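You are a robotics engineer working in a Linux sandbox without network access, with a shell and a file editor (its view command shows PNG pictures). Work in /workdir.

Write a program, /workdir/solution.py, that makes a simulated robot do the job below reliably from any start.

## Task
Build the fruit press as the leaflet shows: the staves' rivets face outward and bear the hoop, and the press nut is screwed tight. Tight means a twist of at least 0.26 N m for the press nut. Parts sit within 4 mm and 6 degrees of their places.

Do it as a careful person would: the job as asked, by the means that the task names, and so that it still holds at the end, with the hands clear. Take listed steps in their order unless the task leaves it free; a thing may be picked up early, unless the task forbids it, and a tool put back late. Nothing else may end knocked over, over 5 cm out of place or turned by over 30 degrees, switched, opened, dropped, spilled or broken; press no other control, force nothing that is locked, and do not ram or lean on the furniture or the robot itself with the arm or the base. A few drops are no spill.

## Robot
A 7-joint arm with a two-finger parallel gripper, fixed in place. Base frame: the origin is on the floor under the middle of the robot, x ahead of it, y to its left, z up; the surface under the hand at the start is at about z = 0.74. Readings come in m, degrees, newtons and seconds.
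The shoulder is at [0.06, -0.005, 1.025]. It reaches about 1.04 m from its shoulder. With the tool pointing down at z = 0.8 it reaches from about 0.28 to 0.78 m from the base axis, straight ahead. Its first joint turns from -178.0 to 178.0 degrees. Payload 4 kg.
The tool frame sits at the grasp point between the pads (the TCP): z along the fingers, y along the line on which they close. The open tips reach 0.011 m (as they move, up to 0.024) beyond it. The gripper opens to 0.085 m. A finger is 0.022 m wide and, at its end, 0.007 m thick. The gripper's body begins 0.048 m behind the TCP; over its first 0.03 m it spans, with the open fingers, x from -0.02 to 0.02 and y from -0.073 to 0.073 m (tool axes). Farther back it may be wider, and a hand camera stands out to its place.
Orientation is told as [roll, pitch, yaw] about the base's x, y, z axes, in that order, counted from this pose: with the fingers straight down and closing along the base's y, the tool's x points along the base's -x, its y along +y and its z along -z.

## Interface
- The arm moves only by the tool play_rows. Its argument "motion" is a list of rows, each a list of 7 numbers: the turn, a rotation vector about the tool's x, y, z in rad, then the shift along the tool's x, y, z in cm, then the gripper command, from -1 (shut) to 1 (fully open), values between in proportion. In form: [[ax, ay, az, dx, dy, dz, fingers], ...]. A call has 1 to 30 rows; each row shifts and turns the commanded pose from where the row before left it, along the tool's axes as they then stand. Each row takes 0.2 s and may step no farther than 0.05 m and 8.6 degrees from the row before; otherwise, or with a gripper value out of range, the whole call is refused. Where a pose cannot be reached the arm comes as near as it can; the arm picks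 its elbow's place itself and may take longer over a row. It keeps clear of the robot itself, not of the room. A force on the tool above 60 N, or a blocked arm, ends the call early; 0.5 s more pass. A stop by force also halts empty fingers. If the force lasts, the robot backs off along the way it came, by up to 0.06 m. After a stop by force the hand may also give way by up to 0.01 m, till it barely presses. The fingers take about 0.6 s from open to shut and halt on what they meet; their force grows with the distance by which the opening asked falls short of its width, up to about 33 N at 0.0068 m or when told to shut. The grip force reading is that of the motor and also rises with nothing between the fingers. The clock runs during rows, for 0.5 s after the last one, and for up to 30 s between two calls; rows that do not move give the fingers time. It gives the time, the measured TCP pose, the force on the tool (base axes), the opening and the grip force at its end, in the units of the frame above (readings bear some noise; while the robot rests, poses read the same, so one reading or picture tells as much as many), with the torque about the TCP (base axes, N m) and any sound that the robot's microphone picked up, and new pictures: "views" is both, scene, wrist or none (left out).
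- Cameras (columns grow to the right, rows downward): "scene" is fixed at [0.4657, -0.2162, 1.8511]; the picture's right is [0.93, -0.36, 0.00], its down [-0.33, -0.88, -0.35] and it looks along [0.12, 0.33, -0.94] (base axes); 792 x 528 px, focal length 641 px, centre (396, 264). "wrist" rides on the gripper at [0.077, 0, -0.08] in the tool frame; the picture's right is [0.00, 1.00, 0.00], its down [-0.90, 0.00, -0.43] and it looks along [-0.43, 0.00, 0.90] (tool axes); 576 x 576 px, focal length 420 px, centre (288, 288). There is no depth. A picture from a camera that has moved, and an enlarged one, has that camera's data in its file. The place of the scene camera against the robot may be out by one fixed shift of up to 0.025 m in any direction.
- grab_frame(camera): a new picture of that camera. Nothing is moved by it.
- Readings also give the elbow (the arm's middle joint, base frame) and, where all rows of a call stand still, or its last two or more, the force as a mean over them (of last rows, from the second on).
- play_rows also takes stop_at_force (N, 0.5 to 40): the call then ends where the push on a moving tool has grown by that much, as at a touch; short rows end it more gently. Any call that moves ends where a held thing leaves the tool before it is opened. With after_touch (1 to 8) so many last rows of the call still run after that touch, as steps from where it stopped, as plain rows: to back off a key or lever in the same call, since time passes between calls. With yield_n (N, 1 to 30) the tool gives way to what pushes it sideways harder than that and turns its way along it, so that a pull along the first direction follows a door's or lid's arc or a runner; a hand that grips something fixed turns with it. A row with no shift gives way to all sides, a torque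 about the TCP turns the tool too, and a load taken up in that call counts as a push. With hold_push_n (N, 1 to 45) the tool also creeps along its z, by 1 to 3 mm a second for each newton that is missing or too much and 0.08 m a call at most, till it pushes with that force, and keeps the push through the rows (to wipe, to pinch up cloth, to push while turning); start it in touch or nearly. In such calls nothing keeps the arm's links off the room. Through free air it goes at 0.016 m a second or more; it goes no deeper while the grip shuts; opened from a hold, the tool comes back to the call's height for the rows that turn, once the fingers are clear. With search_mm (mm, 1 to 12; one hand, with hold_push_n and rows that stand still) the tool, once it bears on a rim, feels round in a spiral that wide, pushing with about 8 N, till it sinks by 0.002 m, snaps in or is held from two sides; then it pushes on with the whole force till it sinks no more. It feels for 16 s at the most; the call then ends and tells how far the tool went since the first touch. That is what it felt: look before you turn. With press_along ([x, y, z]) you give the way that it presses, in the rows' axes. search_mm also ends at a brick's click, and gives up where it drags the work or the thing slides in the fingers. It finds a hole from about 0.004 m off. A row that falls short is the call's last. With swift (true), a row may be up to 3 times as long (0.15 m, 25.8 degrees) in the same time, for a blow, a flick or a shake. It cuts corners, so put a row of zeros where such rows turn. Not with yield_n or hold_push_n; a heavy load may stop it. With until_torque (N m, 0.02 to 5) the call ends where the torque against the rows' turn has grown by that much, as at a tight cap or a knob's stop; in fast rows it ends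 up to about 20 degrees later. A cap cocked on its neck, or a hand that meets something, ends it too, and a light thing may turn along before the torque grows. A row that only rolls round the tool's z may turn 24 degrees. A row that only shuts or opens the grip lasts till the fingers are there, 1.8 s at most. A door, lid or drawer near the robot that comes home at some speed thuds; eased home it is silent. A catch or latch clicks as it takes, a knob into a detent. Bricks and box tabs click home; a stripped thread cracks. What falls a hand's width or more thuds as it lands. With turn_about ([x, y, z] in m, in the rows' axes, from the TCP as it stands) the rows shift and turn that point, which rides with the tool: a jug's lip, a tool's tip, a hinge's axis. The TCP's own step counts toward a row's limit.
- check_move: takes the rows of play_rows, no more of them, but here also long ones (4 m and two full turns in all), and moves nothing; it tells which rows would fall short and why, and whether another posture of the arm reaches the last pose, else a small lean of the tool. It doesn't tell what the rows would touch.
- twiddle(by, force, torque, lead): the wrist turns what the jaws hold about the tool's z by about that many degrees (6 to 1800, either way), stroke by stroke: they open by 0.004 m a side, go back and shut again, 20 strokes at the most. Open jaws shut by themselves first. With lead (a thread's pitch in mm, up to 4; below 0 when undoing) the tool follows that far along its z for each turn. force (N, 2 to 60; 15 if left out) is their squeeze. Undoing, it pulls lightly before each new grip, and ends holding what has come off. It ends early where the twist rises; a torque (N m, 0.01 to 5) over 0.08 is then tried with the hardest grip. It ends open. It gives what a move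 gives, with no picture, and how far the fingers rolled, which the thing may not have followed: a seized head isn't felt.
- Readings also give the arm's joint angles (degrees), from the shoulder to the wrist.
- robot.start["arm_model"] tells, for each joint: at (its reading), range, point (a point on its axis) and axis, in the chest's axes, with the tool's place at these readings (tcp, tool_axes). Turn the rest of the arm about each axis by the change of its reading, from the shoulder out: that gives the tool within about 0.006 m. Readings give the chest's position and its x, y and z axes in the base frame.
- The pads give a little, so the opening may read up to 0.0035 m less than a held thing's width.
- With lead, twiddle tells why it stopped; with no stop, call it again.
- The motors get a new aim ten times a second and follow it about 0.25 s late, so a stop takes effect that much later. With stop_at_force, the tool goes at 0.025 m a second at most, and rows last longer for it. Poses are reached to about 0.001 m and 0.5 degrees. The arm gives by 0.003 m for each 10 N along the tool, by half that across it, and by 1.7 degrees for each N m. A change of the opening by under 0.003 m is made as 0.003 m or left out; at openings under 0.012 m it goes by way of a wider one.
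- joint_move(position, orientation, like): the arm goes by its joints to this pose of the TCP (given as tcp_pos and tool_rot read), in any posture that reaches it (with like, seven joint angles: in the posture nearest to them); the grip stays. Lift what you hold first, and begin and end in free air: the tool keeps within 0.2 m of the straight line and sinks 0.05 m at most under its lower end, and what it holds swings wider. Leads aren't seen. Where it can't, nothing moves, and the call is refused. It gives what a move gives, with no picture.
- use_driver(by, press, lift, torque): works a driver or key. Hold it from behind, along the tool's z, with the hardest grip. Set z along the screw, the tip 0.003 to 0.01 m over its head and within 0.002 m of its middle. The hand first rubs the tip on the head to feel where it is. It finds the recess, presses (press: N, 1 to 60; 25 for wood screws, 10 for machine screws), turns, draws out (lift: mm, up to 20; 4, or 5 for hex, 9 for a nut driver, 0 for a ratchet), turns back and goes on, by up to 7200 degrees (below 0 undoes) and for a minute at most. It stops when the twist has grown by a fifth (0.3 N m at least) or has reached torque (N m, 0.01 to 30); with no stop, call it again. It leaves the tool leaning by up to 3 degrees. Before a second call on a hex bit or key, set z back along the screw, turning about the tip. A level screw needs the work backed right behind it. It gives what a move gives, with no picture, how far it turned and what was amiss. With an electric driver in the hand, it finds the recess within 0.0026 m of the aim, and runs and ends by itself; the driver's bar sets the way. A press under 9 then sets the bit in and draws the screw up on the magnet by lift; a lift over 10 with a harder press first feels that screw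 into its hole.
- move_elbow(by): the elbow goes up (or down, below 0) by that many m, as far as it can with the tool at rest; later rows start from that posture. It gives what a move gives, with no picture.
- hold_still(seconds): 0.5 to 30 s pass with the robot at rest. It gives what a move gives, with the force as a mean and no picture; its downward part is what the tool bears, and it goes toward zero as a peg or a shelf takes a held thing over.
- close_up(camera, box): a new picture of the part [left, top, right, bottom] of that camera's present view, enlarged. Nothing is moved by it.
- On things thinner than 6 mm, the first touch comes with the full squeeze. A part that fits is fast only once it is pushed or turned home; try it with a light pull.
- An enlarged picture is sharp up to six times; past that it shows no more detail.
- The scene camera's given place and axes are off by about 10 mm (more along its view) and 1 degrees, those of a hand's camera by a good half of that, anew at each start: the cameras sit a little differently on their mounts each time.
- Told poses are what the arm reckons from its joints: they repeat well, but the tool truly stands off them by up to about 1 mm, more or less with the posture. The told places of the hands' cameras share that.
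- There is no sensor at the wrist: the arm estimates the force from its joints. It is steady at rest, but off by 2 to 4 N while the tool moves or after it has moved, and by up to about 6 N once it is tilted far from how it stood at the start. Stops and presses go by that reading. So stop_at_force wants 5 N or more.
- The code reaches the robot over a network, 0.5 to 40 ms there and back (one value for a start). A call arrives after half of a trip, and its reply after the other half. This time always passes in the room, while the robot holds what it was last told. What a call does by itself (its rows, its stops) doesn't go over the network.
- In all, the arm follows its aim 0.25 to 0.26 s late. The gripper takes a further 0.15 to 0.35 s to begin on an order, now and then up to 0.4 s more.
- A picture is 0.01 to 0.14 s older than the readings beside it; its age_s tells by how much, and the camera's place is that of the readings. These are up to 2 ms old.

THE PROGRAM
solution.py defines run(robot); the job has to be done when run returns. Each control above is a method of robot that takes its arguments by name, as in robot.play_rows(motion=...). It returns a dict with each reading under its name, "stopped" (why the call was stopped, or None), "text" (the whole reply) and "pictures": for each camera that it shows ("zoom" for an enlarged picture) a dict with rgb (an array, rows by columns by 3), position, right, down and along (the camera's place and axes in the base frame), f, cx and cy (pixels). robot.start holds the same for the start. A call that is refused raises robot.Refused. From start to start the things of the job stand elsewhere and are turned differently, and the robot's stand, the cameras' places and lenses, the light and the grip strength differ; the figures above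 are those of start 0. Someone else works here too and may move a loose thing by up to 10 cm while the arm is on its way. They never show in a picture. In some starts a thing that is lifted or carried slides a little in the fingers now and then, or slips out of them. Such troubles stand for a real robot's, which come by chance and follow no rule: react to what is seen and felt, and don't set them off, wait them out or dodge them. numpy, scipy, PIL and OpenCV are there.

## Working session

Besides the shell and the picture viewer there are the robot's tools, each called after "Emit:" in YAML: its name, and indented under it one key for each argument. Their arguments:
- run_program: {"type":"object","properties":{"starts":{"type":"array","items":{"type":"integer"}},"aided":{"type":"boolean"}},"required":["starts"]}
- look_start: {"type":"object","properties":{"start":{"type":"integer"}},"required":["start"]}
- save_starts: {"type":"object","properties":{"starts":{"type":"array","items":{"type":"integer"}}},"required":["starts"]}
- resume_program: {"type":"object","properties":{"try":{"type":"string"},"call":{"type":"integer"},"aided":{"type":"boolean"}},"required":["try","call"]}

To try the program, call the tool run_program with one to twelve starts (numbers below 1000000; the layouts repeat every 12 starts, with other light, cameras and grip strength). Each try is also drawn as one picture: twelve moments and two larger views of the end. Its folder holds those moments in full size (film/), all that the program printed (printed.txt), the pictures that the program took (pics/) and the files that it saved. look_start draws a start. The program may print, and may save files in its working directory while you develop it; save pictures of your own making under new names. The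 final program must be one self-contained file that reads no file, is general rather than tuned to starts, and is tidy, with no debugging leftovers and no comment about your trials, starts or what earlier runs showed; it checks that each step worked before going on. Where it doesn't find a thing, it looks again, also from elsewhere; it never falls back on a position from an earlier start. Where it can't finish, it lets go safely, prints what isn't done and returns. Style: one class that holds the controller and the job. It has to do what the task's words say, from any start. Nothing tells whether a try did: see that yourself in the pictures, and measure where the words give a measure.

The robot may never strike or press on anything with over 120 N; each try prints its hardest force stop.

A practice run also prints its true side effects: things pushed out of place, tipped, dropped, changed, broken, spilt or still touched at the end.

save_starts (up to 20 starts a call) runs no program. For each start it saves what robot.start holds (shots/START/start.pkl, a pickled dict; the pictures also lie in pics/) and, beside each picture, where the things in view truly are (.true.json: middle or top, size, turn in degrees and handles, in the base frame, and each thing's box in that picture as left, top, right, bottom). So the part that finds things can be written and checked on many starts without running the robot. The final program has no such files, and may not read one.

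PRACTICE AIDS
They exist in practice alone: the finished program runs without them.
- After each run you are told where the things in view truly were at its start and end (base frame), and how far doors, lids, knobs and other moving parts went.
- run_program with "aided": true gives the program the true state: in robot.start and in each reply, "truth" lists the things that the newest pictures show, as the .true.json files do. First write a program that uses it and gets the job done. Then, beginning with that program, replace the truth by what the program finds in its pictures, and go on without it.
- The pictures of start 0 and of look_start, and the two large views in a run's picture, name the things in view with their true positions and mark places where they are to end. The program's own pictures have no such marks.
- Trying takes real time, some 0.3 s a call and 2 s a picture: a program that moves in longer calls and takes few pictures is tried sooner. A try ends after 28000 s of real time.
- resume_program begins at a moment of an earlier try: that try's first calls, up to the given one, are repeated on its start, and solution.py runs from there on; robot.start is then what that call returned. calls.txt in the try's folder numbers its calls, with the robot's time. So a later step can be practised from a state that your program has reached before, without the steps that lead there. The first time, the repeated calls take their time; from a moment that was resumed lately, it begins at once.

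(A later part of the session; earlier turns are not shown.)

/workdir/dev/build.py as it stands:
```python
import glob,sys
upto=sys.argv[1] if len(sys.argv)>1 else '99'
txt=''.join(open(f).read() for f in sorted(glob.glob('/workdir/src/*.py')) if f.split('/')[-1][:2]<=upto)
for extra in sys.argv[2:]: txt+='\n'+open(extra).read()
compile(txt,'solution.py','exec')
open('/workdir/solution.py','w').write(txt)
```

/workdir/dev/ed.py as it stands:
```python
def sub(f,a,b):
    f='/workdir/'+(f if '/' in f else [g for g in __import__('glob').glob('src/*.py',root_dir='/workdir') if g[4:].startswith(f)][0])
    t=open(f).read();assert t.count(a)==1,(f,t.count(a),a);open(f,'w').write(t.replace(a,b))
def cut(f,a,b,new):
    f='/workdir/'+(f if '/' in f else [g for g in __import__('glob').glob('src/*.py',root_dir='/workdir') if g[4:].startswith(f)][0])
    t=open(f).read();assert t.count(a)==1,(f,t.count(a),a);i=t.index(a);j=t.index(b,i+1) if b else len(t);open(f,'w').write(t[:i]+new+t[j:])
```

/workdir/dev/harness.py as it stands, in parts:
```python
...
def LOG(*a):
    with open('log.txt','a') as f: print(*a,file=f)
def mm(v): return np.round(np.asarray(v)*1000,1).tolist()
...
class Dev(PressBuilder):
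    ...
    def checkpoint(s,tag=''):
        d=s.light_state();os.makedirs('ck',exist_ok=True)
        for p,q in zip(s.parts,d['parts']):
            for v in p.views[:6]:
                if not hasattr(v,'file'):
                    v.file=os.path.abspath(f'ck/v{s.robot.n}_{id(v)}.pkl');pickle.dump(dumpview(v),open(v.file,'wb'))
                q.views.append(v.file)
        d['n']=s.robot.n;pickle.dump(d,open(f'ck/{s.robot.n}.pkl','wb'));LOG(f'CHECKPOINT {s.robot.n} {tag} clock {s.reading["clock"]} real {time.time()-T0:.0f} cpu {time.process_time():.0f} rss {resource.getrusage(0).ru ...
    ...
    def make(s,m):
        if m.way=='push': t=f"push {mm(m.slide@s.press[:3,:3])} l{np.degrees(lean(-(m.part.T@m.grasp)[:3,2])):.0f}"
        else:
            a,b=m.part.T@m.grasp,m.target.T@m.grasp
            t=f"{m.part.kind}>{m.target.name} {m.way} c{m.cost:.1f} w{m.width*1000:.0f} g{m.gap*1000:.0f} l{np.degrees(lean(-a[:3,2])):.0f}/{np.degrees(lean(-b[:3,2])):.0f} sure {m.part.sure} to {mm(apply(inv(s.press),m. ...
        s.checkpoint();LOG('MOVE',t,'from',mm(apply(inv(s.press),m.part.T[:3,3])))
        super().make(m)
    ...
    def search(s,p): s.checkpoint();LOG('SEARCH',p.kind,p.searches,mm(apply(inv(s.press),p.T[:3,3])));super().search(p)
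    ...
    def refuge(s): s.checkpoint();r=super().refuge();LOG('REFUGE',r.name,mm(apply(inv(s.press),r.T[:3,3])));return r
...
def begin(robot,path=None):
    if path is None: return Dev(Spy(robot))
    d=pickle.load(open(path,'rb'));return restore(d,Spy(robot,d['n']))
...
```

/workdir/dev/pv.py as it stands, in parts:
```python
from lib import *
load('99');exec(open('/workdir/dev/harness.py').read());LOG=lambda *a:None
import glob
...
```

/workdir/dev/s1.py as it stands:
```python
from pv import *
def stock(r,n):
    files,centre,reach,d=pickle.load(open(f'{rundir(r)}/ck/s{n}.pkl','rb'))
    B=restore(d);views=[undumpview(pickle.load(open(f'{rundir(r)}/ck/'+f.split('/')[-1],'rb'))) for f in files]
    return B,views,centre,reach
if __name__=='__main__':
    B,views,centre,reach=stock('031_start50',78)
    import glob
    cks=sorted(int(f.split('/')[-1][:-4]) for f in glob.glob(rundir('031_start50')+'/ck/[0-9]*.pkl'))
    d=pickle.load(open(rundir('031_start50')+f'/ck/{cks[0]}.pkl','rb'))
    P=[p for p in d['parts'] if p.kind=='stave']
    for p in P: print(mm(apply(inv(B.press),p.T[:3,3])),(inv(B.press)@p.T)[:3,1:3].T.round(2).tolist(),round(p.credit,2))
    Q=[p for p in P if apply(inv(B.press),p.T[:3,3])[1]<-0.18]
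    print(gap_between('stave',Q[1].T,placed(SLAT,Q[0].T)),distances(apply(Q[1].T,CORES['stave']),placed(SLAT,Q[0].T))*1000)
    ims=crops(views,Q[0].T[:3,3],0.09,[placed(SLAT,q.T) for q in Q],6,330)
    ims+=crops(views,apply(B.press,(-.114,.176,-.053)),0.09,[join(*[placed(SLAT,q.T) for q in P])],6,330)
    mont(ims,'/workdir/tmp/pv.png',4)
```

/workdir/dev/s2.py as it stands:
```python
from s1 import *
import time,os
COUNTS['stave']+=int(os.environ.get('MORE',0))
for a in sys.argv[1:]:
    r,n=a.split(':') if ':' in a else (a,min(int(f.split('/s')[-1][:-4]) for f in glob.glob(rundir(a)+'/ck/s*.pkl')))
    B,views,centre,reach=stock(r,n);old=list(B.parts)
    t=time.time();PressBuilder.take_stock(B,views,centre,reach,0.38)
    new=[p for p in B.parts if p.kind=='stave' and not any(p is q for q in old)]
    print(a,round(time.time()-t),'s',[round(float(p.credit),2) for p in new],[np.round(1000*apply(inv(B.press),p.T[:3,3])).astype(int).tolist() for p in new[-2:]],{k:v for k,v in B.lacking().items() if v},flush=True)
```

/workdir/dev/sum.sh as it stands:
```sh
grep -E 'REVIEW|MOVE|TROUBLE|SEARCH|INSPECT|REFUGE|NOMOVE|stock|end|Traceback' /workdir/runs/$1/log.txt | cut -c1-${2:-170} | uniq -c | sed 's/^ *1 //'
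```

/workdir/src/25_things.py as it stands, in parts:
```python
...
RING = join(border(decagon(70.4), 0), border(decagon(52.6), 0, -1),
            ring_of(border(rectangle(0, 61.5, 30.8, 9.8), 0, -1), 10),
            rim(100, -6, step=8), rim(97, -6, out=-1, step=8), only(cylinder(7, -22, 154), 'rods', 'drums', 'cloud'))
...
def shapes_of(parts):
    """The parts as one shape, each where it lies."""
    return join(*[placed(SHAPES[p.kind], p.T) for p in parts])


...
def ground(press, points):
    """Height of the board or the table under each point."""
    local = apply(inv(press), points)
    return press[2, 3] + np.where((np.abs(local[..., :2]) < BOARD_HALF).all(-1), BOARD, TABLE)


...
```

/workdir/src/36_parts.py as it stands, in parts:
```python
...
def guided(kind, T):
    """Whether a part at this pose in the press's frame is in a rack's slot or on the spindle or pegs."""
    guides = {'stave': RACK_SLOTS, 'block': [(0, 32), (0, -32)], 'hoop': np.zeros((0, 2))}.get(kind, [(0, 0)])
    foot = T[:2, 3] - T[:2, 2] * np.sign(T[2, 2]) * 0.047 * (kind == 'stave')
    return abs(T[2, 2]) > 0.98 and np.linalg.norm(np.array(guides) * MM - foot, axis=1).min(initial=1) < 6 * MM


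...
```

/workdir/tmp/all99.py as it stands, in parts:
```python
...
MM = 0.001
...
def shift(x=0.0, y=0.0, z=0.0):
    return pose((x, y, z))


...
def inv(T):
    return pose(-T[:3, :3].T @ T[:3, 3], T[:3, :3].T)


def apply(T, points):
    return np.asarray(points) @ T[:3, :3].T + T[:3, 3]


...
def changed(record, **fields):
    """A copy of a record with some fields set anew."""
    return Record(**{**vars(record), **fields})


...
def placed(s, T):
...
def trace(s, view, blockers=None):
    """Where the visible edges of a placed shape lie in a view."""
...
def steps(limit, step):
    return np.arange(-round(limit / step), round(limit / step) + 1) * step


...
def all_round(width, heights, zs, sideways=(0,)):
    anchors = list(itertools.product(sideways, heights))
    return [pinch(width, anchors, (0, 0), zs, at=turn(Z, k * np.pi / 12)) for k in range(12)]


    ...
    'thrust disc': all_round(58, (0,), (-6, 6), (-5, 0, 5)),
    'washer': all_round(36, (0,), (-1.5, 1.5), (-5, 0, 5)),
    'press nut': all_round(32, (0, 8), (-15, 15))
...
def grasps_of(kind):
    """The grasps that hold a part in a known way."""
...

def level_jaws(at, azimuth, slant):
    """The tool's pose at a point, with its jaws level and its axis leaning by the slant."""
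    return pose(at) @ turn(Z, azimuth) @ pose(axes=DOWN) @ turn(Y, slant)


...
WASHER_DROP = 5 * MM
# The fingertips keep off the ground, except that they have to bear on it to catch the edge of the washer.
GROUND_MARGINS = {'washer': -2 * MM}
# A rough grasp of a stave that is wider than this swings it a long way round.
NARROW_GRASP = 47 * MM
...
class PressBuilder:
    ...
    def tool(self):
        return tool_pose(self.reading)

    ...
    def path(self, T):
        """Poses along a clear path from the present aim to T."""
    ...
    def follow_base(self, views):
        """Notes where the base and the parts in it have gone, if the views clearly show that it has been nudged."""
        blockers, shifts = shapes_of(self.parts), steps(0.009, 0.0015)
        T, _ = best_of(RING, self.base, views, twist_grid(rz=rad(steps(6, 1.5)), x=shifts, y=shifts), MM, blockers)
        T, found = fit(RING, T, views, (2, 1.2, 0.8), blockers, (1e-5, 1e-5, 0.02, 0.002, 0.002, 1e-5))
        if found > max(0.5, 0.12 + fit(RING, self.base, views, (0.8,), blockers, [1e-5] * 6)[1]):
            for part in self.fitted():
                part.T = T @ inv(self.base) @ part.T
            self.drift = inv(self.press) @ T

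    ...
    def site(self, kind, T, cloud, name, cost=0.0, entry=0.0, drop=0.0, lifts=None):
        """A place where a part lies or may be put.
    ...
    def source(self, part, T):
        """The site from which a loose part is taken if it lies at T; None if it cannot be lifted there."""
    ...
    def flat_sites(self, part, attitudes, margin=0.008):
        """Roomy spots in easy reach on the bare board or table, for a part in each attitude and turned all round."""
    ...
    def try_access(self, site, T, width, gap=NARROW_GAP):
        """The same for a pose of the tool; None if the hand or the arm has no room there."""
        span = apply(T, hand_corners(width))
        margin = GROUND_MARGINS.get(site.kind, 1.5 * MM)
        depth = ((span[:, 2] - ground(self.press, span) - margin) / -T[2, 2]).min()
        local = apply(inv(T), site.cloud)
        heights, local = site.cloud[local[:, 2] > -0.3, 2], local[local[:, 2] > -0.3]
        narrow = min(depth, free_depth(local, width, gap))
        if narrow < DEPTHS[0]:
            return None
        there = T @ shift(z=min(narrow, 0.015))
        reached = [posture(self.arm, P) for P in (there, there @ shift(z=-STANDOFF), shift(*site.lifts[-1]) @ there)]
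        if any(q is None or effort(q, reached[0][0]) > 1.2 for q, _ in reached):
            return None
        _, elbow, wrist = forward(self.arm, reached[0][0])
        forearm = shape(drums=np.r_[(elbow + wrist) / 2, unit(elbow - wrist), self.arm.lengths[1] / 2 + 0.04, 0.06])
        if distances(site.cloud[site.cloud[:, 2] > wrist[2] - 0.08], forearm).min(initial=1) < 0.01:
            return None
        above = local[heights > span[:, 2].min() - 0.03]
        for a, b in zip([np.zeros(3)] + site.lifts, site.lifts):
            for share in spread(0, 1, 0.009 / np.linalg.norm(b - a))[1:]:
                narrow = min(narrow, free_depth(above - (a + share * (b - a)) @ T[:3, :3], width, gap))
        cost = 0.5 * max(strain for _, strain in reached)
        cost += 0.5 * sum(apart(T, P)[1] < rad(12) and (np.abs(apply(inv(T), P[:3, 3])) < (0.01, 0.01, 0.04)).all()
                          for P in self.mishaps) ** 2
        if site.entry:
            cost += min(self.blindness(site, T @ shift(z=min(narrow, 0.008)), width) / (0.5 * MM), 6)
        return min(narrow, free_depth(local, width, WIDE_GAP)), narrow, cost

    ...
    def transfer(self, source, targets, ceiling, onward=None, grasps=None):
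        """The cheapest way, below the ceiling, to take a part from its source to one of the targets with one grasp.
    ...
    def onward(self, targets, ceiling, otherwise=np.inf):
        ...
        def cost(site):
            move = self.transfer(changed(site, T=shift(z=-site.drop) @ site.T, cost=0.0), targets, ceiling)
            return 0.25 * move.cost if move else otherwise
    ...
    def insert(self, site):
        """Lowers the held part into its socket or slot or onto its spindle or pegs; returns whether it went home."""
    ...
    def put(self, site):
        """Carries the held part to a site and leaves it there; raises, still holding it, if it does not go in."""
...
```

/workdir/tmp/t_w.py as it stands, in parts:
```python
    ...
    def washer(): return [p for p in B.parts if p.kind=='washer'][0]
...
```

```bash
cd /workdir && python3 - <<'E'
import sys
sys.path.insert(0,'/workdir/dev')
from ed import *
sub('36',".min(initial=1) < 6 * MM",".min(initial=1) < 9 * MM")
sub('50',"""        blockers, shifts = shapes_of(self.parts), steps(0.009, 0.0015)
""","""        blockers, shifts = shapes_of(self.parts), steps(0.009, 0.0015)
        if sum(len(trace(placed(RING, self.base), view, blockers).points) for view in views) < 400:
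            return
""")
E
cd dev; python3 s2.py 036_start74:116 2>&1 | tail; cd ..; sh dev/sum.sh 036_start73 170 | tail -60
```

```text
036_start74:116 2 s [] [] {}
TROUBLE 2289 RuntimeError('the fingers did not close on the washer as they should')
SEARCH washer 0 [344.6, 141.5, -56.5]
  stock s2307 6 views; new [('washe', 0.74, [350, 147, -56], 1, 0)] lacking {}
MOVE washer>flat rough c4.3 w36 g7 l35/35 sure True to [-520.0, -80.0, -63.7] from [350.0, 146.6, -56.2]
TROUBLE 2318 RuntimeError('the fingers did not close on the washer as they should')
SEARCH washer 0 [349.9, 146.7, -56.2]
  stock s2336 6 views; new [('washe', 0.77, [357, 156, -56], 1, 0)] lacking {}
MOVE washer>flat rough c4.1 w36 g7 l35/35 sure True to [-520.0, -80.0, -63.7] from [356.8, 156.3, -56.1]
TROUBLE 2346 RuntimeError('the fingers did not close on the washer as they should')
SEARCH washer 0 [356.9, 156.4, -56.2]
  stock s2364 6 views; new [('washe', 0.77, [365, 165, -56], 1, 0)] lacking {}
MOVE washer>flat rough c4.3 w36 g7 l50/50 sure True to [-520.0, -80.0, -63.7] from [365.2, 164.5, -56.1]
TROUBLE 2374 RuntimeError('the fingers did not close on the washer as they should')
SEARCH washer 0 [365.2, 164.6, -56.1]
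TROUBLE base drift [0.0, -0.0, 6.0] [-0.6, -0.9, 0.0]
  stock s2392 6 views; new [('washe', 0.72, [374, 171, -60], 1, 0)] lacking {}
MOVE push [-67.1, 33.6, 0.0] l55 from [374.1, 170.7, -59.7]
SEARCH washer 0 [312.7, 206.9, -59.7]
  stock s2420 6 views; new [('washe', 0.77, [371, 181, -62], 1, 0)] lacking {}
MOVE push [-73.1, 16.9, 0.0] l55 from [370.6, 180.7, -62.0]
SEARCH washer 0 [300.4, 196.9, -62.0]
  stock s2448 6 views; new [('washe', 0.83, [364, 183, -67], 1, 0)] lacking {}
NOMOVE ['washer'] 6
MOVE push [14.5, 3.7, -0.0] l40 from [364.3, 183.1, -67.4]
SEARCH washer 0 [376.0, 186.0, -67.4]
  stock s2476 6 views; new [('washe', 0.77, [374, 184, -67], 1, 0)] lacking {}
NOMOVE ['washer'] 8
MOVE push [-33.0, 0.2, 0.0] l55 from [373.9, 183.7, -67.4]
SEARCH washer 0 [344.4, 181.7, -67.4]
  stock s2504 6 views; new [('washe', 0.78, [353, 183, -67], 1, 0)] lacking {}
NOMOVE ['washer'] 7
MOVE push [13.7, 6.0, -0.0] l40 from [353.3, 182.8, -67.4]
SEARCH washer 0 [364.5, 186.1, -67.4]
  stock s2532 6 views; new [('washe', 0.74, [358, 183, -67], 1, 0)] lacking {}
NOMOVE ['washer'] 7
MOVE push [14.3, 4.6, -0.0] l40 from [358.4, 182.9, -67.3]
SEARCH washer 0 [369.9, 185.1, -67.3]
  stock s2560 6 views; new [('washe', 0.74, [365, 183, -67], 1, 0)] lacking {}
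NOMOVE ['washer'] 6
MOVE push [20.6, 3.8, -0.0] l40 from [364.8, 183.2, -67.3]
SEARCH washer 0 [382.5, 186.4, -67.3]
  stock s2588 6 views; new [('washe', 0.77, [379, 186, -67], 1, 0)] lacking {}
NOMOVE ['washer'] 7
MOVE push [13.1, 7.2, -0.0] l55 from [378.9, 186.1, -67.2]
SEARCH washer 0 [389.0, 188.8, -67.2]
  stock s2616 6 views; new [('washe', 0.76, [388, 187, -67], 1, 0)] lacking {}
NOMOVE ['washer'] 8
MOVE push [74.8, -6.1, -0.0] l55 from [388.3, 186.7, -67.3]
SEARCH washer 0 [460.0, 180.8, -67.3]
  stock s2644 6 views; new [('washe', 0.77, [435, 205, -67], 1, 0)] lacking {}
NOMOVE ['washer'] 11
MOVE push [-9.9, 11.3, 0.0] l55 from [435.3, 205.3, -67.1]
SEARCH washer 0 [430.1, 214.8, -67.1]
  stock s2672 6 views; new [('washe', 0.77, [435, 212, -68], 1, 0)] lacking {}
NOMOVE ['washer'] 13
MOVE push [10.4, 10.8, -0.0] l55 from [435.3, 211.8, -68.2]
SEARCH washer 0 [443.7, 220.4, -68.2]
  stock s2700 6 views; new [('washe', 0.75, [440, 217, -67], 1, 0)] lacking {}
NOMOVE ['washer'] 13
CHECKPOINT 2700 end clock 4374.7 real 4466 cpu 1053 rss 586 {'play': 2585, 'hold': 354, 'grab': 313, 'clos': 3}
```

```bash
cd /workdir && python3 - <<'E'
import sys
sys.path.insert(0,'/workdir/dev')
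from ed import *
sub('45',"""# The fingertips keep off the ground, except that they have to bear on it to catch the edge of the washer.
GROUND_MARGINS = {'washer': -2 * MM}
""","")
sub('45',"""def level_jaws(at""",'''def ground_margin(site, tool):
    """How far the fingertips keep off the ground; they bear on it if their lowest edge thus catches the thin washer."""
    above = 11 * MM * abs(tool[2, 0]) + apply(inv(tool), site.T[:3, 3])[0] * tool[2, 0]
    return -2 * MM if site.kind == 'washer' and above < 1.5 * MM else 1.5 * MM


def level_jaws(at''')
sub('55',"""        margin = GROUND_MARGINS.get(site.kind, 1.5 * MM)
        depth = ((span[:, 2] - ground(self.press, span) - margin) / -T[2, 2]).min()""","""        depth = ((span[:, 2] - ground(self.press, span) - ground_margin(site, T)) / -T[2, 2]).min()""")
sub('45',"all_round(36, (0,), (-1.5, 1.5), (-5, 0, 5))","all_round(36, (0,), (-1.5, 1.5), (-9, -5, 0, 5, 9))")
E
cat dev/s7.py; ls runs/036_start73/ck | grep -v p[0-9] | tr '\n' ' '; sh dev/sum.sh 036_start73 170 | grep -n -i "washer" | head -12; cat dev/res.sh
```

```text
from s1 import *
B,views,centre,reach=stock('033_start72',1171)
B.surroundings=restore(pickle.load(open(rundir('033_start72')+'/ck/1171.pkl','rb'))).surroundings
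PressBuilder.take_stock(B,views,centre,reach,0.48)
p=[p for p in B.parts if p.kind=='plate'][0];print(mm(apply(inv(B.press),p.T[:3,3])),p.T[:3,2],p.credit)
cloud=B.world([p]).cloud
for k in range(0,24,2):
    s=B.site('plate',p.T@turn(Z,k*np.pi/12)@TIPPED,cloud,'source')
    print(k,[np.round(B.access(s,g,RIM_GRASPS.widths[0]),4).tolist() for g in RIM_GRASPS.poses],B.rough_costs(s,RIM_GRASPS.poses).round(2))
t=time.time();m=B.turnover(p);print(time.time()-t,m and (m.cost,m.gap,mm(apply(inv(B.press),m.target.T[:3,3]))))
t=time.time();m=PressBuilder.next_move(B,[p]);print(time.time()-t,m and m.way)
1002.pkl 1022.pkl 1049.pkl 1061.pkl 1088.pkl 1106.pkl 1134.pkl 1144.pkl 1162.pkl 1178.pkl 1196.pkl 1224.pkl 1236.pkl 1264.pkl 1270.pkl 1284.pkl 1302.pkl 1316.pkl 1335.pkl 1363.pkl 1391.pkl 1406.pkl 1426.pkl 1440.pkl 1458.pkl 1486.pkl 1500.pkl 1518.pkl 1527.pkl 1538.pkl 1558.pkl 1586.pkl 1600.pkl 1618.pkl 1646.pkl 1673.pkl 1687.pkl 1706.pkl 1733.pkl 1747.pkl 1765.pkl 1779.pkl 1798.pkl 1825.pkl 1855.pkl 1869.pkl 1887.pkl 1897.pkl 191.pkl 1915.pkl 1925.pkl 1943.pkl 1953.pkl 1971.pkl 1981.pkl 1999.pkl 2009.pkl 2027.pkl 2037.pkl 205.pkl 2055.pkl 2065.pkl 2083.pkl 2093.pkl 2111.pkl 2121.pkl 2139.pkl 2149.pkl 2167.pkl 2177.pkl 2195.pkl 2205.pkl 2223.pkl 223.pkl 2233.pkl 2251.pkl 2261.pkl 2279.pkl 2289.pkl 2307.pkl 2318.pkl 2336.pkl 2346.pkl 2364.pkl 2374.pkl 2392.pkl 2402.pkl 2420.pkl 2430.pkl 2448.pkl 2458.pkl 2476.pkl 2486.pkl 2504.pkl 2514.pkl 252.pkl 2532.pkl 2542.pkl 2560.pkl 2570.pkl 2588.pkl 2598.pkl 2616.pkl 2626.pkl 2644.pkl 2654.pkl 2672.pkl 2682.pkl 2700.pkl 280.pkl 307.pkl 319.pkl 356.pkl 362.pkl 390.pkl 404.pkl 422.pkl 459.pkl 479.pkl 507.pkl 517.pkl 535.pkl 563.pkl 575.pkl 603.pkl 612.pkl 642.pkl 662.pkl 689.pkl 701.pkl 729.pkl 735.pkl 764.pkl 778.pkl 796.pkl 824.pkl 836.pkl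 863.pkl 869.pkl 897.pkl 925.pkl 937.pkl 965.pkl 974.pkl s1106.pkl s1162.pkl s1196.pkl s1302.pkl s1335.pkl s1458.pkl s1486.pkl s1518.pkl s1618.pkl s1706.pkl s1765.pkl s1798.pkl s1825.pkl s1887.pkl s191.pkl s1915.pkl s1943.pkl s1971.pkl s1999.pkl s2027.pkl s2055.pkl s2083.pkl s2111.pkl s2139.pkl s2167.pkl s2195.pkl s2223.pkl s223.pkl s2251.pkl s2279.pkl s2307.pkl s2336.pkl s2364.pkl s2392.pkl s2420.pkl s2448.pkl s2476.pkl s2504.pkl s2532.pkl s2560.pkl s2588.pkl s2616.pkl s2644.pkl s2672.pkl s2700.pkl s422.pkl s535.pkl s796.pkl v1106_139831026673616.pkl v1106_139831026847984.pkl v1106_139831062349568.pkl v1106_139831064408608.pkl v1106_139831064708240.pkl v1106_139831073294608.pkl v1162_139831061663024.pkl v1162_139831061668448.pkl v1162_139831061698432.pkl v1162_139831062188944.pkl v1162_139831073299600.pkl v1162_139831073300896.pkl v1196_139831026999712.pkl v1196_139831062315888.pkl v1196_139831062324624.pkl v1196_139831062328176.pkl v1196_139831062358112.pkl v1196_139831073135472.pkl v1302_139831027173504.pkl v1302_139831027179168.pkl v1302_139831062514416.pkl v1302_139831073541040.pkl v1302_139831310265424.pkl v1302_139831408390784.pkl v1335_139831027221504.pkl v1335_139831027228944.pkl v1335_139831062318768.pkl v1335_139831062431200.pkl v1335_139831062444448.pkl v1335_139831073133792.pkl v1458_139831026665648.pkl v1458_139831061666768.pkl v1458_139831062381328.pkl v1458_139831064408848.pkl v1458_139831064409376.pkl v1458_139831064975328.pkl v1486_139831026572912.pkl v1486_139831027221744.pkl v1486_139831061661392.pkl v1486_139831061665328.pkl v1486_139831062317328.pkl v1486_139831062357008.pkl v1486_139831073292976.pkl v1486_139831073410976.pkl v1486_139831305304576.pkl v1518_139831027230528.pkl v1518_139831027235184.pkl v1518_139831061699248.pkl v1518_139831062519408.pkl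 v1518_139831062522000.pkl v1518_139831064710688.pkl v1618_139831026675536.pkl v1618_139831062430240.pkl v1618_139831062461648.pkl v1618_139831129820272.pkl v1618_139831130660560.pkl v1618_139831406840560.pkl v1706_139831061661632.pkl v1706_139831061662784.pkl v1706_139831061670704.pkl v1706_139831062028368.pkl v1706_139831073135472.pkl v1706_139831356968144.pkl v1765_139831062187408.pkl v1765_139831062351200.pkl v1765_139831062383440.pkl v1765_139831062458336.pkl v1765_139831073134272.pkl v1765_139831130445936.pkl v1798_139831061699152.pkl v1798_139831062357968.pkl v1798_139831062387472.pkl v1798_139831062392512.pkl v1798_139831062527280.pkl v1798_139831130445936.pkl v1825_139831026676304.pkl v1825_139831062321696.pkl v1825_139831062511872.pkl v1825_139831062514128.pkl v1825_139831062514368.pkl v1825_139831073140896.pkl v1825_139831310093232.pkl v1825_139831313886336.pkl v1825_139831406840560.pkl v1887_139831026667136.pkl v1887_139831026673904.pkl v1887_139831061668832.pkl v1887_139831064710640.pkl v1887_139831073292976.pkl v1887_139831073299984.pkl v1915_139831026664016.pkl v1915_139831026664160.pkl v1915_139831062393136.pkl v1915_139831062519840.pkl v1915_139831062524064.pkl v1915_139831310093232.pkl v191_139831026679568.pkl v191_139831026679712.pkl v191_139831061673488.pkl v191_139831061674688.pkl v191_139831061702416.pkl v191_139831061703040.pkl v191_139831062315552.pkl v191_139831062315936.pkl v191_139831062315984.pkl v191_139831062395152.pkl v191_139831062435328.pkl v191_139831062443152.pkl v191_139831062444640.pkl v191_139831062445696.pkl v191_139831062450416.pkl v191_139831062526992.pkl v191_139831062527328.pkl v191_139831073413712.pkl v191_139831073418512.pkl v191_139831310145360.pkl v191_139831310258800.pkl v191_139831314015536.pkl v1943_139831026667184.pkl v1943_139831026670640.pkl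 v1943_139831061698384.pkl v1943_139831062449216.pkl v1943_139831073294608.pkl v1943_139831130233424.pkl v1971_139831061661440.pkl v1971_139831061697184.pkl v1971_139831061700496.pkl v1971_139831062188944.pkl v1971_139831062358496.pkl v1971_139831062519840.pkl v1999_139831027185408.pkl v1999_139831061663936.pkl v1999_139831062362288.pkl v1999_139831062520896.pkl v1999_139831062527520.pkl v1999_139831064518352.pkl v2027_139831026669296.pkl v2027_139831061660576.pkl v2027_139831061666000.pkl v2027_139831062349040.pkl v2027_139831062387280.pkl v2027_139831062459392.pkl v2055_139831026677792.pkl v2055_139831062033408.pkl v2055_139831062450608.pkl v2055_139831064708000.pkl v2055_139831064975328.pkl v2055_139831130562448.pkl v2083_139831061668688.pkl v2083_139831061674448.pkl v2083_139831062354320.pkl v2083_139831062381760.pkl v2083_139831062449312.pkl v2083_139831073410976.pkl v2111_139831026669680.pkl v2111_139831026673616.pkl v2111_139831062320736.pkl v2111_139831062321024.pkl v2111_139831062447296.pkl v2111_139831064979360.pkl v2139_139831061663888.pkl v2139_139831061699680.pkl v2139_139831062454640.pkl v2139_139831062458240.pkl v2139_139831073292976.pkl v2139_139831073293024.pkl v2167_139831061693008.pkl v2167_139831061696368.pkl v2167_139831061703376.pkl v2167_139831062328512.pkl v2167_139831062522048.pkl v2167_139831310093232.pkl v2195_139831061696320.pkl v2195_139831061696608.pkl v2195_139831061700256.pkl v2195_139831062358496.pkl v2195_139831062457424.pkl v2195_139831062519408.pkl v2223_139831026678032.pkl v2223_139831062315936.pkl v2223_139831062518784.pkl v2223_139831064716928.pkl v2223_139831064979360.pkl v2223_139831406840560.pkl v223_139831061672048.pkl v223_139831062394240.pkl v223_139831305169616.pkl v223_139831305304576.pkl v223_139831309980320.pkl v223_139831313968016.pkl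 v2251_139831062319776.pkl v2251_139831062329472.pkl v2251_139831062349568.pkl v2251_139831062363440.pkl v2251_139831062452912.pkl v2251_139831062461600.pkl v2279_139831061661200.pkl v2279_139831061672480.pkl v2279_139831061697952.pkl v2279_139831062357344.pkl v2279_139831062452432.pkl v2279_139831064708384.pkl v2307_139831026664496.pkl v2307_139831062315600.pkl v2307_139831062457760.pkl v2307_139831062524064.pkl v2307_139831064708000.pkl v2307_139831073292976.pkl v2336_139831061666048.pkl v2336_139831061699248.pkl v2336_139831062325248.pkl v2336_139831062329808.pkl v2336_139831130445936.pkl v2336_139831310093232.pkl v2364_139831062384304.pkl v2364_139831062453584.pkl v2364_139831073133792.pkl v2364_139831073134656.pkl v2364_139831073292976.pkl v2364_139831406840560.pkl v2392_139831026672416.pkl v2392_139831026846880.pkl v2392_139831061695504.pkl v2392_139831061700256.pkl v2392_139831062461936.pkl v2392_139831064973216.pkl v2420_139831026665312.pkl v2420_139831061661392.pkl v2420_139831061668784.pkl v2420_139831061697232.pkl v2420_139831062384304.pkl v2420_139831064973264.pkl v2448_139831027174992.pkl v2448_139831061693344.pkl v2448_139831061699152.pkl v2448_139831064521424.pkl v2448_139831064710880.pkl v2448_139831313968016.pkl v2476_139831026667616.pkl v2476_139831026857392.pkl v2476_139831061671952.pkl v2476_139831062028368.pkl v2476_139831062451760.pkl v2476_139831064708384.pkl v2504_139831026847696.pkl v2504_139831027173264.pkl v2504_139831061662784.pkl v2504_139831061693440.pkl v2504_139831064979360.pkl v2504_139831064979504.pkl v2532_139831026849904.pkl v2532_139831027230336.pkl v2532_139831061662400.pkl v2532_139831061670080.pkl v2532_139831062382816.pkl v2532_139831130445744.pkl v2560_139831026852832.pkl v2560_139831027222704.pkl v2560_139831061672960.pkl v2560_139831061696608.pkl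 v2560_139831062450224.pkl v2560_139831073134656.pkl v2588_139831027226544.pkl v2588_139831061667488.pkl v2588_139831062390640.pkl v2588_139831062430384.pkl v2588_139831064973456.pkl v2588_139831064979408.pkl v2616_139831062454832.pkl v2616_139831062512448.pkl v2616_139831062524976.pkl v2616_139831064708384.pkl v2616_139831073294608.pkl v2616_139831357193904.pkl v2644_139831026670352.pkl v2644_139831026846064.pkl v2644_139831026859744.pkl v2644_139831061697808.pkl v2644_139831062444160.pkl v2644_139831062444352.pkl v2672_139831026846976.pkl v2672_139831061698288.pkl v2672_139831062393568.pkl v2672_139831062395728.pkl v2672_139831062453104.pkl v2672_139831064511680.pkl v2700_139831026668480.pkl v2700_139831026669056.pkl v2700_139831061698048.pkl v2700_139831061701408.pkl v2700_139831062188128.pkl v2700_139831408390784.pkl v422_139831026847984.pkl v422_139831061692864.pkl v422_139831062392656.pkl v422_139831062396448.pkl v422_139831062515760.pkl v422_139831310141424.pkl v535_139831026569600.pkl v535_139831026571760.pkl v535_139831026847360.pkl v535_139831061695360.pkl v535_139831064718704.pkl v535_139831310265712.pkl v796_139831026565712.pkl v796_139831026672560.pkl v796_139831026678752.pkl v796_139831026992032.pkl v796_139831064511680.pkl v796_139831064717216.pkl 127:MOVE washer>press firm c2.9 w36 g7 l12/15 sure True to [0.0, -0.0, 129.5] from [378.1, -74.5, -49.6]
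128:TROUBLE chaos drop washer [314.5, -36.6, 33.8]
129:TROUBLE 1869 RuntimeError('the washer has slipped out of the fingers')
130:SEARCH washer 0 [208.1, 3.2, 95.3]
132:MOVE washer>press firm c4.6 w36 g7 l14/15 sure True to [0.0, -0.0, 129.5] from [254.7, -4.3, -57.4]
133:TROUBLE 1897 RuntimeError('the fingers did not close on the washer as they should')
134:SEARCH washer 0 [254.5, -4.4, -57.3]
136:MOVE washer>press firm c3.8 w36 g7 l13/15 sure True to [0.0, -0.0, 129.5] from [250.8, 2.2, -56.5]
137:TROUBLE 1925 RuntimeError('the fingers did not close on the washer as they should')
138:SEARCH washer 0 [250.7, 2.2, -56.6]
140:MOVE washer>flat rough c3.8 w36 g7 l20/20 sure True to [-520.0, -80.0, -63.8] from [302.7, 81.6, -56.9]
141:TROUBLE 1953 RuntimeError('the fingers did not close on the washer as they should')
# res.sh RUN CALL [STEPS] [python to run first] : build a dev solution that resumes from a checkpoint
cd /workdir; d=$(ls -d runs/$1*); 
cat > tmp/t_res.py <<EOT
MOST_STEPS=${3:-110}
def run(robot):
    B=begin(robot,'/workdir/$d/ck/$2.pkl')
    $4
    B.build();B.checkpoint('end')
EOT
python3 dev/build.py 99 dev/harness.py tmp/t_res.py; echo $d
```

```bash
cd /workdir && cat > tmp/t_w.py <<'E'
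def run(robot):
    B=begin(robot,'/workdir/runs/033_start65/ck/77.pkl')
    def washer(): return [p for p in B.parts if p.kind=='washer'][0]
    for n in range(9):
        try:
            if not [p for p in B.parts if p.kind=='washer']: B.search(B.missing[0])
            w=washer();B.mishaps=[];w.moves=0
            src=B.source(w,w.T);sites=B.flat_sites(w,[np.eye(4)])
            want=(0,12,20,30,12,20,30,40,0)[n]
            g=grasps_of('washer');lean=np.degrees(np.arccos(np.clip(-(src.T@g.poses)[:,2,2],-1,1)));keep=lean>want-1
            sub=Record(poses=g.poses[keep],widths=list(np.array(g.widths)[keep]),costs=g.costs[keep])
            m=B.transfer(src,sites,9.0,grasps=sub)
            if m is None: LOG('MOVE none',want);continue
            T=src.T@m.grasp
            LOG('MOVE want',want,'x',mm(apply(inv(T),src.T[:3,3])),T[2,:3].round(2))
            B.make(changed(m,part=w,way='firm'))
        except RuntimeError as e:
            LOG('TROUBLE',repr(e))
            if B.held: B.put(B.refuge())
    B.checkpoint('end')
E
python3 dev/build.py 99 dev/harness.py tmp/t_w.py; ls -d runs/033_start65*
```

```text
runs/033_start65
```

Emit:
resume_program:
  try: "033_start65"
  call: 77

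```text
start 65: the program crashed; ended at 115 s after 16 calls; force stops 0; side effects: press washer is still touched; picture: runs/037_start65/film.png
truly, at the start (base frame, m): press stave middle [0.697, -0.043, 0.757], turned -87.0 degrees; press stave middle [0.631, -0.131, 0.757], turned 118.0 degrees; press stave middle [0.72, -0.296, 0.757], turned -58.0 degrees; press stave middle [0.807, -0.249, 0.754], turned -163.0 degrees; press stave middle [0.792, 0.031, 0.748], turned 41.0 degrees; press stave middle [0.755, -0.143, 0.766], turned 151.0 degrees; press stave middle [0.808, -0.113, 0.772], turned 174.0 degrees; press stave middle [0.853, -0.292, 0.752], turned 159.0 degrees; press stave middle [0.742, -0.021, 0.806], turned -11.0 degrees; press stave middle [0.56, -0.095, 0.757], turned 89.0 degrees; pressing block middle [0.588, -0.052, 0.769], turned 134.0 degrees; pressing block middle [0.647, 0.024, 0.769], turned 57.0 degrees; drain tube middle [0.481, -0.066, 0.782], turned -32.0 degrees; press hoop middle [0.413, -0.573, 0.76], turned 65.0 degrees; pressing plate middle [0.279, -0.358, 0.767], turned -39.0 degrees; thrust disc middle [0.148, -0.407, 0.752], turned -174.0 degrees
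truly, at the end (base frame, m): press stave middle [0.697, -0.043, 0.757], turned -87.0 degrees; press stave middle [0.631, -0.131, 0.757], turned 118.0 degrees; press stave middle [0.72, -0.296, 0.757], turned -58.0 degrees; press stave middle [0.807, -0.249, 0.754], turned -163.0 degrees; press stave middle [0.792, 0.031, 0.748], turned 41.0 degrees; press stave middle [0.755, -0.143, 0.766], turned 151.0 degrees; press stave middle [0.808, -0.113, 0.772], turned 174.0 degrees; press stave middle [0.853, -0.292, 0.752], turned 159.0 degrees; press stave middle [0.742, -0.021, 0.806], turned -11.0 degrees; press stave middle [0.56, -0.095, 0.757], turned 89.0 degrees; pressing block middle [0.588, -0.052, 0.769], turned 134.0 degrees; pressing block middle [0.647, 0.024, 0.769], turned 57.0 degrees; drain tube middle [0.481, -0.066, 0.782], turned -32.0 degrees; press hoop middle [0.412, -0.573, 0.76], turned 65.0 degrees; pressing plate middle [0.279, -0.358, 0.767], turned -39.0 degrees; thrust disc middle [0.148, -0.407, 0.752], turned -174.0 degrees
Traceback (most recent call last):
  File "solution.py", line 2724, in run
    B.make(changed(m,part=w,way='firm'))
    ~~~~~~^^^^^^^^^^^^^^^^^^^^^^^^^^^^^^
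  File "solution.py", line 2674, in make
    super().make(m)
    ~~~~~~~~~~~~^^^
  File "solution.py", line 2442, in make
    self.put(move.target)
    ~~~~~~~~^^^^^^^^^^^^^
  File "solution.py", line 2399, in put
    raise RuntimeError(f'the {part.kind} has slid too far in the fingers')
RuntimeError: the washer has slid too far in the fingers

During handling of the above exception, another exception occurred:

Traceback (most recent call last):
  File "solution.py", line 2727, in run
    if B.held: B.put(B.refuge())
               ~~~~~^^^^^^^^^^^^
  File "solution.py", line 2399, in put
    raise RuntimeError(f'the {part.kind} has slid too far in the fingers')
RuntimeError: the washer has slid too far in the fingers
```

```bash
cd /workdir && python3 - <<'E'
import sys
sys.path.insert(0,'/workdir/dev')
from ed import *
sub('45',"if site.kind == 'washer' and above","if site.kind == 'washer' and not site.drop and above")
sub('55',"changed(site, T=shift(z=-site.drop) @ site.T, cost=0.0)","changed(site, T=shift(z=-site.drop) @ site.T, cost=0.0, drop=0.0)")
E
python3 dev/build.py 99 dev/harness.py tmp/t_w.py
```

```text
(no output)
```

Emit:
resume_program:
  try: "033_start65"
  call: 77

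```text
start 65: the program ran to its end; ended at 194 s after 70 calls; force stops 0; side effects: none; picture: runs/038_start65/film.png
truly, at the start (base frame, m): press stave middle [0.697, -0.043, 0.757], turned -87.0 degrees; press stave middle [0.631, -0.131, 0.757], turned 118.0 degrees; press stave middle [0.72, -0.296, 0.757], turned -58.0 degrees; press stave middle [0.807, -0.249, 0.754], turned -163.0 degrees; press stave middle [0.792, 0.031, 0.748], turned 41.0 degrees; press stave middle [0.755, -0.143, 0.766], turned 151.0 degrees; press stave middle [0.808, -0.113, 0.772], turned 174.0 degrees; press stave middle [0.853, -0.292, 0.752], turned 159.0 degrees; press stave middle [0.742, -0.021, 0.806], turned -11.0 degrees; press stave middle [0.56, -0.095, 0.757], turned 89.0 degrees; pressing block middle [0.588, -0.052, 0.769], turned 134.0 degrees; pressing block middle [0.647, 0.024, 0.769], turned 57.0 degrees; drain tube middle [0.481, -0.066, 0.782], turned -32.0 degrees; press hoop middle [0.413, -0.573, 0.76], turned 65.0 degrees; pressing plate middle [0.279, -0.358, 0.767], turned -39.0 degrees; thrust disc middle [0.148, -0.407, 0.752], turned -174.0 degrees
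truly, at the end (base frame, m): press stave middle [0.697, -0.043, 0.757], turned -87.0 degrees; press stave middle [0.631, -0.131, 0.757], turned 118.0 degrees; press stave middle [0.72, -0.296, 0.757], turned -58.0 degrees; press stave middle [0.807, -0.249, 0.754], turned -164.0 degrees; press stave middle [0.792, 0.031, 0.748], turned 41.0 degrees; press stave middle [0.755, -0.143, 0.766], turned 151.0 degrees; press stave middle [0.807, -0.113, 0.772], turned 173.0 degrees; press stave middle [0.854, -0.292, 0.752], turned 159.0 degrees; press stave middle [0.742, -0.021, 0.806], turned -11.0 degrees; press stave middle [0.56, -0.095, 0.757], turned 89.0 degrees; pressing block middle [0.588, -0.052, 0.769], turned 134.0 degrees; pressing block middle [0.647, 0.024, 0.769], turned 57.0 degrees; drain tube middle [0.481, -0.066, 0.782], turned -32.0 degrees; press hoop middle [0.413, -0.573, 0.76], turned 65.0 degrees; pressing plate middle [0.279, -0.358, 0.767], turned -39.0 degrees; thrust disc middle [0.148, -0.407, 0.752], turned -174.0 degrees
```

```bash
cd /workdir && sh dev/sum.sh 038_start65 150 | head -70
```

```text
MOVE want 0 x [0.0, 0.0, 21.3] [-0.01 -0.01 -1.  ]
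MOVE washer>flat firm c2.2 w36 g7 l1/0 sure True to [300.0, -40.0, -53.5] from [378.1, -75.4, -48.3]
MOVE want 12 x [8.7, -0.0, 21.0] [-0.26 -0.   -0.97]
MOVE washer>flat firm c2.8 w36 g7 l15/15 sure True to [300.0, -40.0, -53.5] from [300.1, -40.1, -56.5]
MOVE none 20
MOVE none 30
MOVE want 12 x [8.7, 0.0, 21.0] [-0.26 -0.   -0.97]
MOVE washer>flat firm c2.8 w36 g7 l15/15 sure True to [300.0, -40.0, -53.5] from [299.7, -39.9, -56.6]
MOVE none 20
MOVE none 30
MOVE none 40
MOVE want 0 x [-5.0, -0.0, 21.3] [ 0. -0. -1.]
MOVE washer>flat firm c2.2 w36 g7 l0/0 sure True to [300.0, -40.0, -53.5] from [300.2, -39.1, -56.6]
TROUBLE RuntimeError('the fingers did not close on the washer as they should')
CHECKPOINT 147 end clock 193.8 real 115 cpu 24 rss 219 {'play': 79, 'hold': 7, 'grab': 5}
```

```bash
cd /workdir && f=$(ls -d runs/038*); tail -42 $f/log.txt 2>/dev/null | cut -c1-170 || ls $f
```

```text
MOVE none 20
MOVE none 30
MOVE want 12 x [8.7, 0.0, 21.0] [-0.26 -0.   -0.97]
CHECKPOINT 117  clock 145.1 real 68 cpu 15 rss 219 {'play': 46, 'hold': 4, 'grab': 3}
MOVE washer>flat firm c2.8 w36 g7 l15/15 sure True to [300.0, -40.0, -53.5] from [299.7, -39.9, -56.6]
   #118 r4  t151.2 F[1.2, -0.5, 0.3] Mz-0.02 w50.3 z0.8425  
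  p120 confirm washer credit 0.83 [-0.0, -0.1, -0.0] [-0.1, 0.1, -0.1] 
   #121 r2  t153.2 F[0.2, -0.3, 0.5] Mz0.04 w50.3 z0.8045  
   #122 r5 stop_a=8 t154.7 F[0.8, 0.2, 0.1] Mz0.06 w50.3 z0.7824  
   #123 r4 stop_a=6 t156.0 F[-0.3, -1.7, -0.4] Mz0.0 w50.3 z0.7755  
   #124 r1  t157.7 F[0.2, 0.3, 2.1] Mz0.01 w35.5 z0.7758  
   #125 r4 stop_a=20 t159.0 F[-0.5, 0.2, -0.3] Mz-0.18 w35.5 z0.7874  
   #126 r3  t160.1 F[1.1, -0.6, -2.0] Mz-0.07 w35.5 z0.8213  
   #127 r4  t161.8 F[-0.1, 1.3, -1.0] Mz-0.05 w35.5 z0.8246  
  p129 hold credit 0.88 [-0.0, -0.0, -0.0] [0.2, -0.0, 0.2]
   #130 r2  t164.0 F[0.5, -0.3, -1.0] Mz-0.01 w35.5 z0.8084  
  bring 30.0 -> [-0.1, 0.2, -0.1] [-0.1, 0.2, 29.5]
   #131 r5 stop_a=8 t165.7 F[0.4, -1.0, -1.0] Mz0.03 w35.5 z0.7849  
  bring 6.0 -> [0.1, -0.4, 0.2] [-0.0, -0.3, 6.0]
   #132 r9 stop_a=5 t168.1 F[-0.1, -1.4, 2.0] Mz-0.04 w35.5 z0.776 stopped in row 9: the force on the tool changed by as much as was aske 
  bring -7.0 -> [0.1, -0.1, 0.1] [0.4, -1.1, -2.9]
   #133 r1  t169.2 F[0.2, -1.9, 1.5] Mz-0.03 w44.4 z0.7759  
   #134 r3  t170.4 F[0.6, -0.5, -1.5] Mz-0.19 w44.4 z0.7949  
   #135 r2  t171.3 F[-0.6, -0.6, -0.9] Mz-0.08 w44.4 z0.8435  
  p137 confirm washer credit 0.79 [-0.1, -0.1, -0.0] [0.5, -0.8, -0.1] 
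MOVE none 20
MOVE none 30
MOVE none 40
MOVE want 0 x [-5.0, -0.0, 21.3] [ 0. -0. -1.]
CHECKPOINT 137  clock 172.3 real 102 cpu 24 rss 219 {'play': 67, 'hold': 6, 'grab': 4}
MOVE washer>flat firm c2.2 w36 g7 l0/0 sure True to [300.0, -40.0, -53.5] from [300.2, -39.1, -56.6]
   #138 r4  t183.0 F[1.2, 1.0, -0.1] Mz0.05 w50.3 z0.8432  
  p140 confirm washer credit 0.82 [-0.1, -0.0, -0.0] [-0.1, -0.2, -0.1] 
   #141 r2  t185.0 F[0.3, -0.3, 0.1] Mz0.01 w50.3 z0.8038  
   #142 r5 stop_a=8 t186.5 F[-0.4, -0.3, -0.3] Mz0.12 w50.3 z0.7818  
   #143 r5 stop_a=6 t188.1 F[-0.8, 2.3, -0.3] Mz0.06 w50.3 z0.7738  
   #144 r1  t190.0 F[-0.9, -0.2, 4.0] Mz-0.02 w0.0 z0.7773  
   #145 r1  t191.7 F[0.3, 0.6, -0.2] Mz-0.09 w50.3 z0.7769  
   #146 r3  t192.9 F[0.9, -0.1, -0.5] Mz-0.07 w50.3 z0.7939  
   #147 r2  t193.8 F[0.6, -0.3, -1.0] Mz0.06 w50.3 z0.8442  
TROUBLE RuntimeError('the fingers did not close on the washer as they should')
CHECKPOINT 147 end clock 193.8 real 115 cpu 24 rss 219 {'play': 79, 'hold': 7, 'grab': 5}
```

```bash
cd /workdir && sh dev/sum.sh 036_start73 150 | sed -n 100,127p
```

```text
MOVE hoop>press firm c3.1 w12 g7 l15/15 sure True to [0.0, 0.0, 70.5] from [220.2, 40.4, -49.0]
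MOVE plate>press firm c1.2 w32 g7 l30/30 sure True to [0.0, 0.0, 79.0] from [257.2, -129.4, -40.8]
TROUBLE chaos drop plate [187.2, -57.8, 127.0]
TROUBLE 1600 RuntimeError('the plate has slipped out of the fingers')
SEARCH plate 0 [149.4, -38.1, 162.3]
  stock s1618 6 views; new [('plate', 0.69, [166, -49, -40], 1, 0)] lacking {}
MOVE plate>press firm c1.2 w32 g7 l30/30 sure True to [0.0, 0.0, 79.0] from [165.9, -48.7, -40.4]
MOVE block>press firm c0.8 w54 g7 l14/15 sure True to [1.5, -31.8, 93.0] from [-286.1, -151.1, -39.7]
MOVE block>press firm c0.9 w54 g7 l12/0 sure True to [-1.6, 32.1, 93.0] from [-458.0, -96.4, -45.6]
TROUBLE chaos drop block [-402.0, -20.6, 85.7]
TROUBLE 1687 RuntimeError('the block has slipped out of the fingers')
SEARCH block 0 [-302.6, 32.4, 140.8]
  stock s1706 6 views; new [('block', 0.67, [-244, 38, -39], 1, 0)] lacking {}
MOVE block>press firm c1.0 w54 g7 l14/15 sure True to [-1.6, 32.1, 93.0] from [-244.4, 38.1, -39.3]
MOVE thrust disc>press firm c1.5 w58 g7 l14/15 sure True to [0.0, 0.0, 117.0] from [381.1, -148.2, -52.4]
TROUBLE chaos drop thrust disc [223.1, -45.9, 86.8]
TROUBLE 1747 RuntimeError('the thrust disc has slipped out of the fingers')
SEARCH thrust disc 0 [160.8, -21.9, 125.2]
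  stock s1765 6 views; new [('thrus', 0.78, [207, -41, -53], 1, 0)] lacking {}
MOVE thrust disc>press firm c1.5 w58 g7 l1/0 sure True to [0.0, 0.0, 117.0] from [207.0, -41.2, -52.7]
TROUBLE chaos drop thrust disc [81.3, 6.8, 196.5]
TROUBLE 1779 RuntimeError('the thrust disc has slipped out of the fingers')
SEARCH thrust disc 0 [-0.3, 0.1, 219.3]
  stock s1798 6 views; new [] lacking {'thrust disc': 1}
SEARCH thrust disc 1 [-0.3, 0.1, 219.3]
  stock s1825 9 views; new [('thrus', 0.7, [146, 72, -52], 1, 0)] lacking {}
MOVE thrust disc>press firm c1.5 w58 g7 l14/15 sure True to [0.0, 0.0, 117.0] from [146.3, 72.1, -52.3]
MOVE washer>press firm c2.9 w36 g7 l12/15 sure True to [0.0, -0.0, 129.5] from [378.1, -74.5, -49.6]
```

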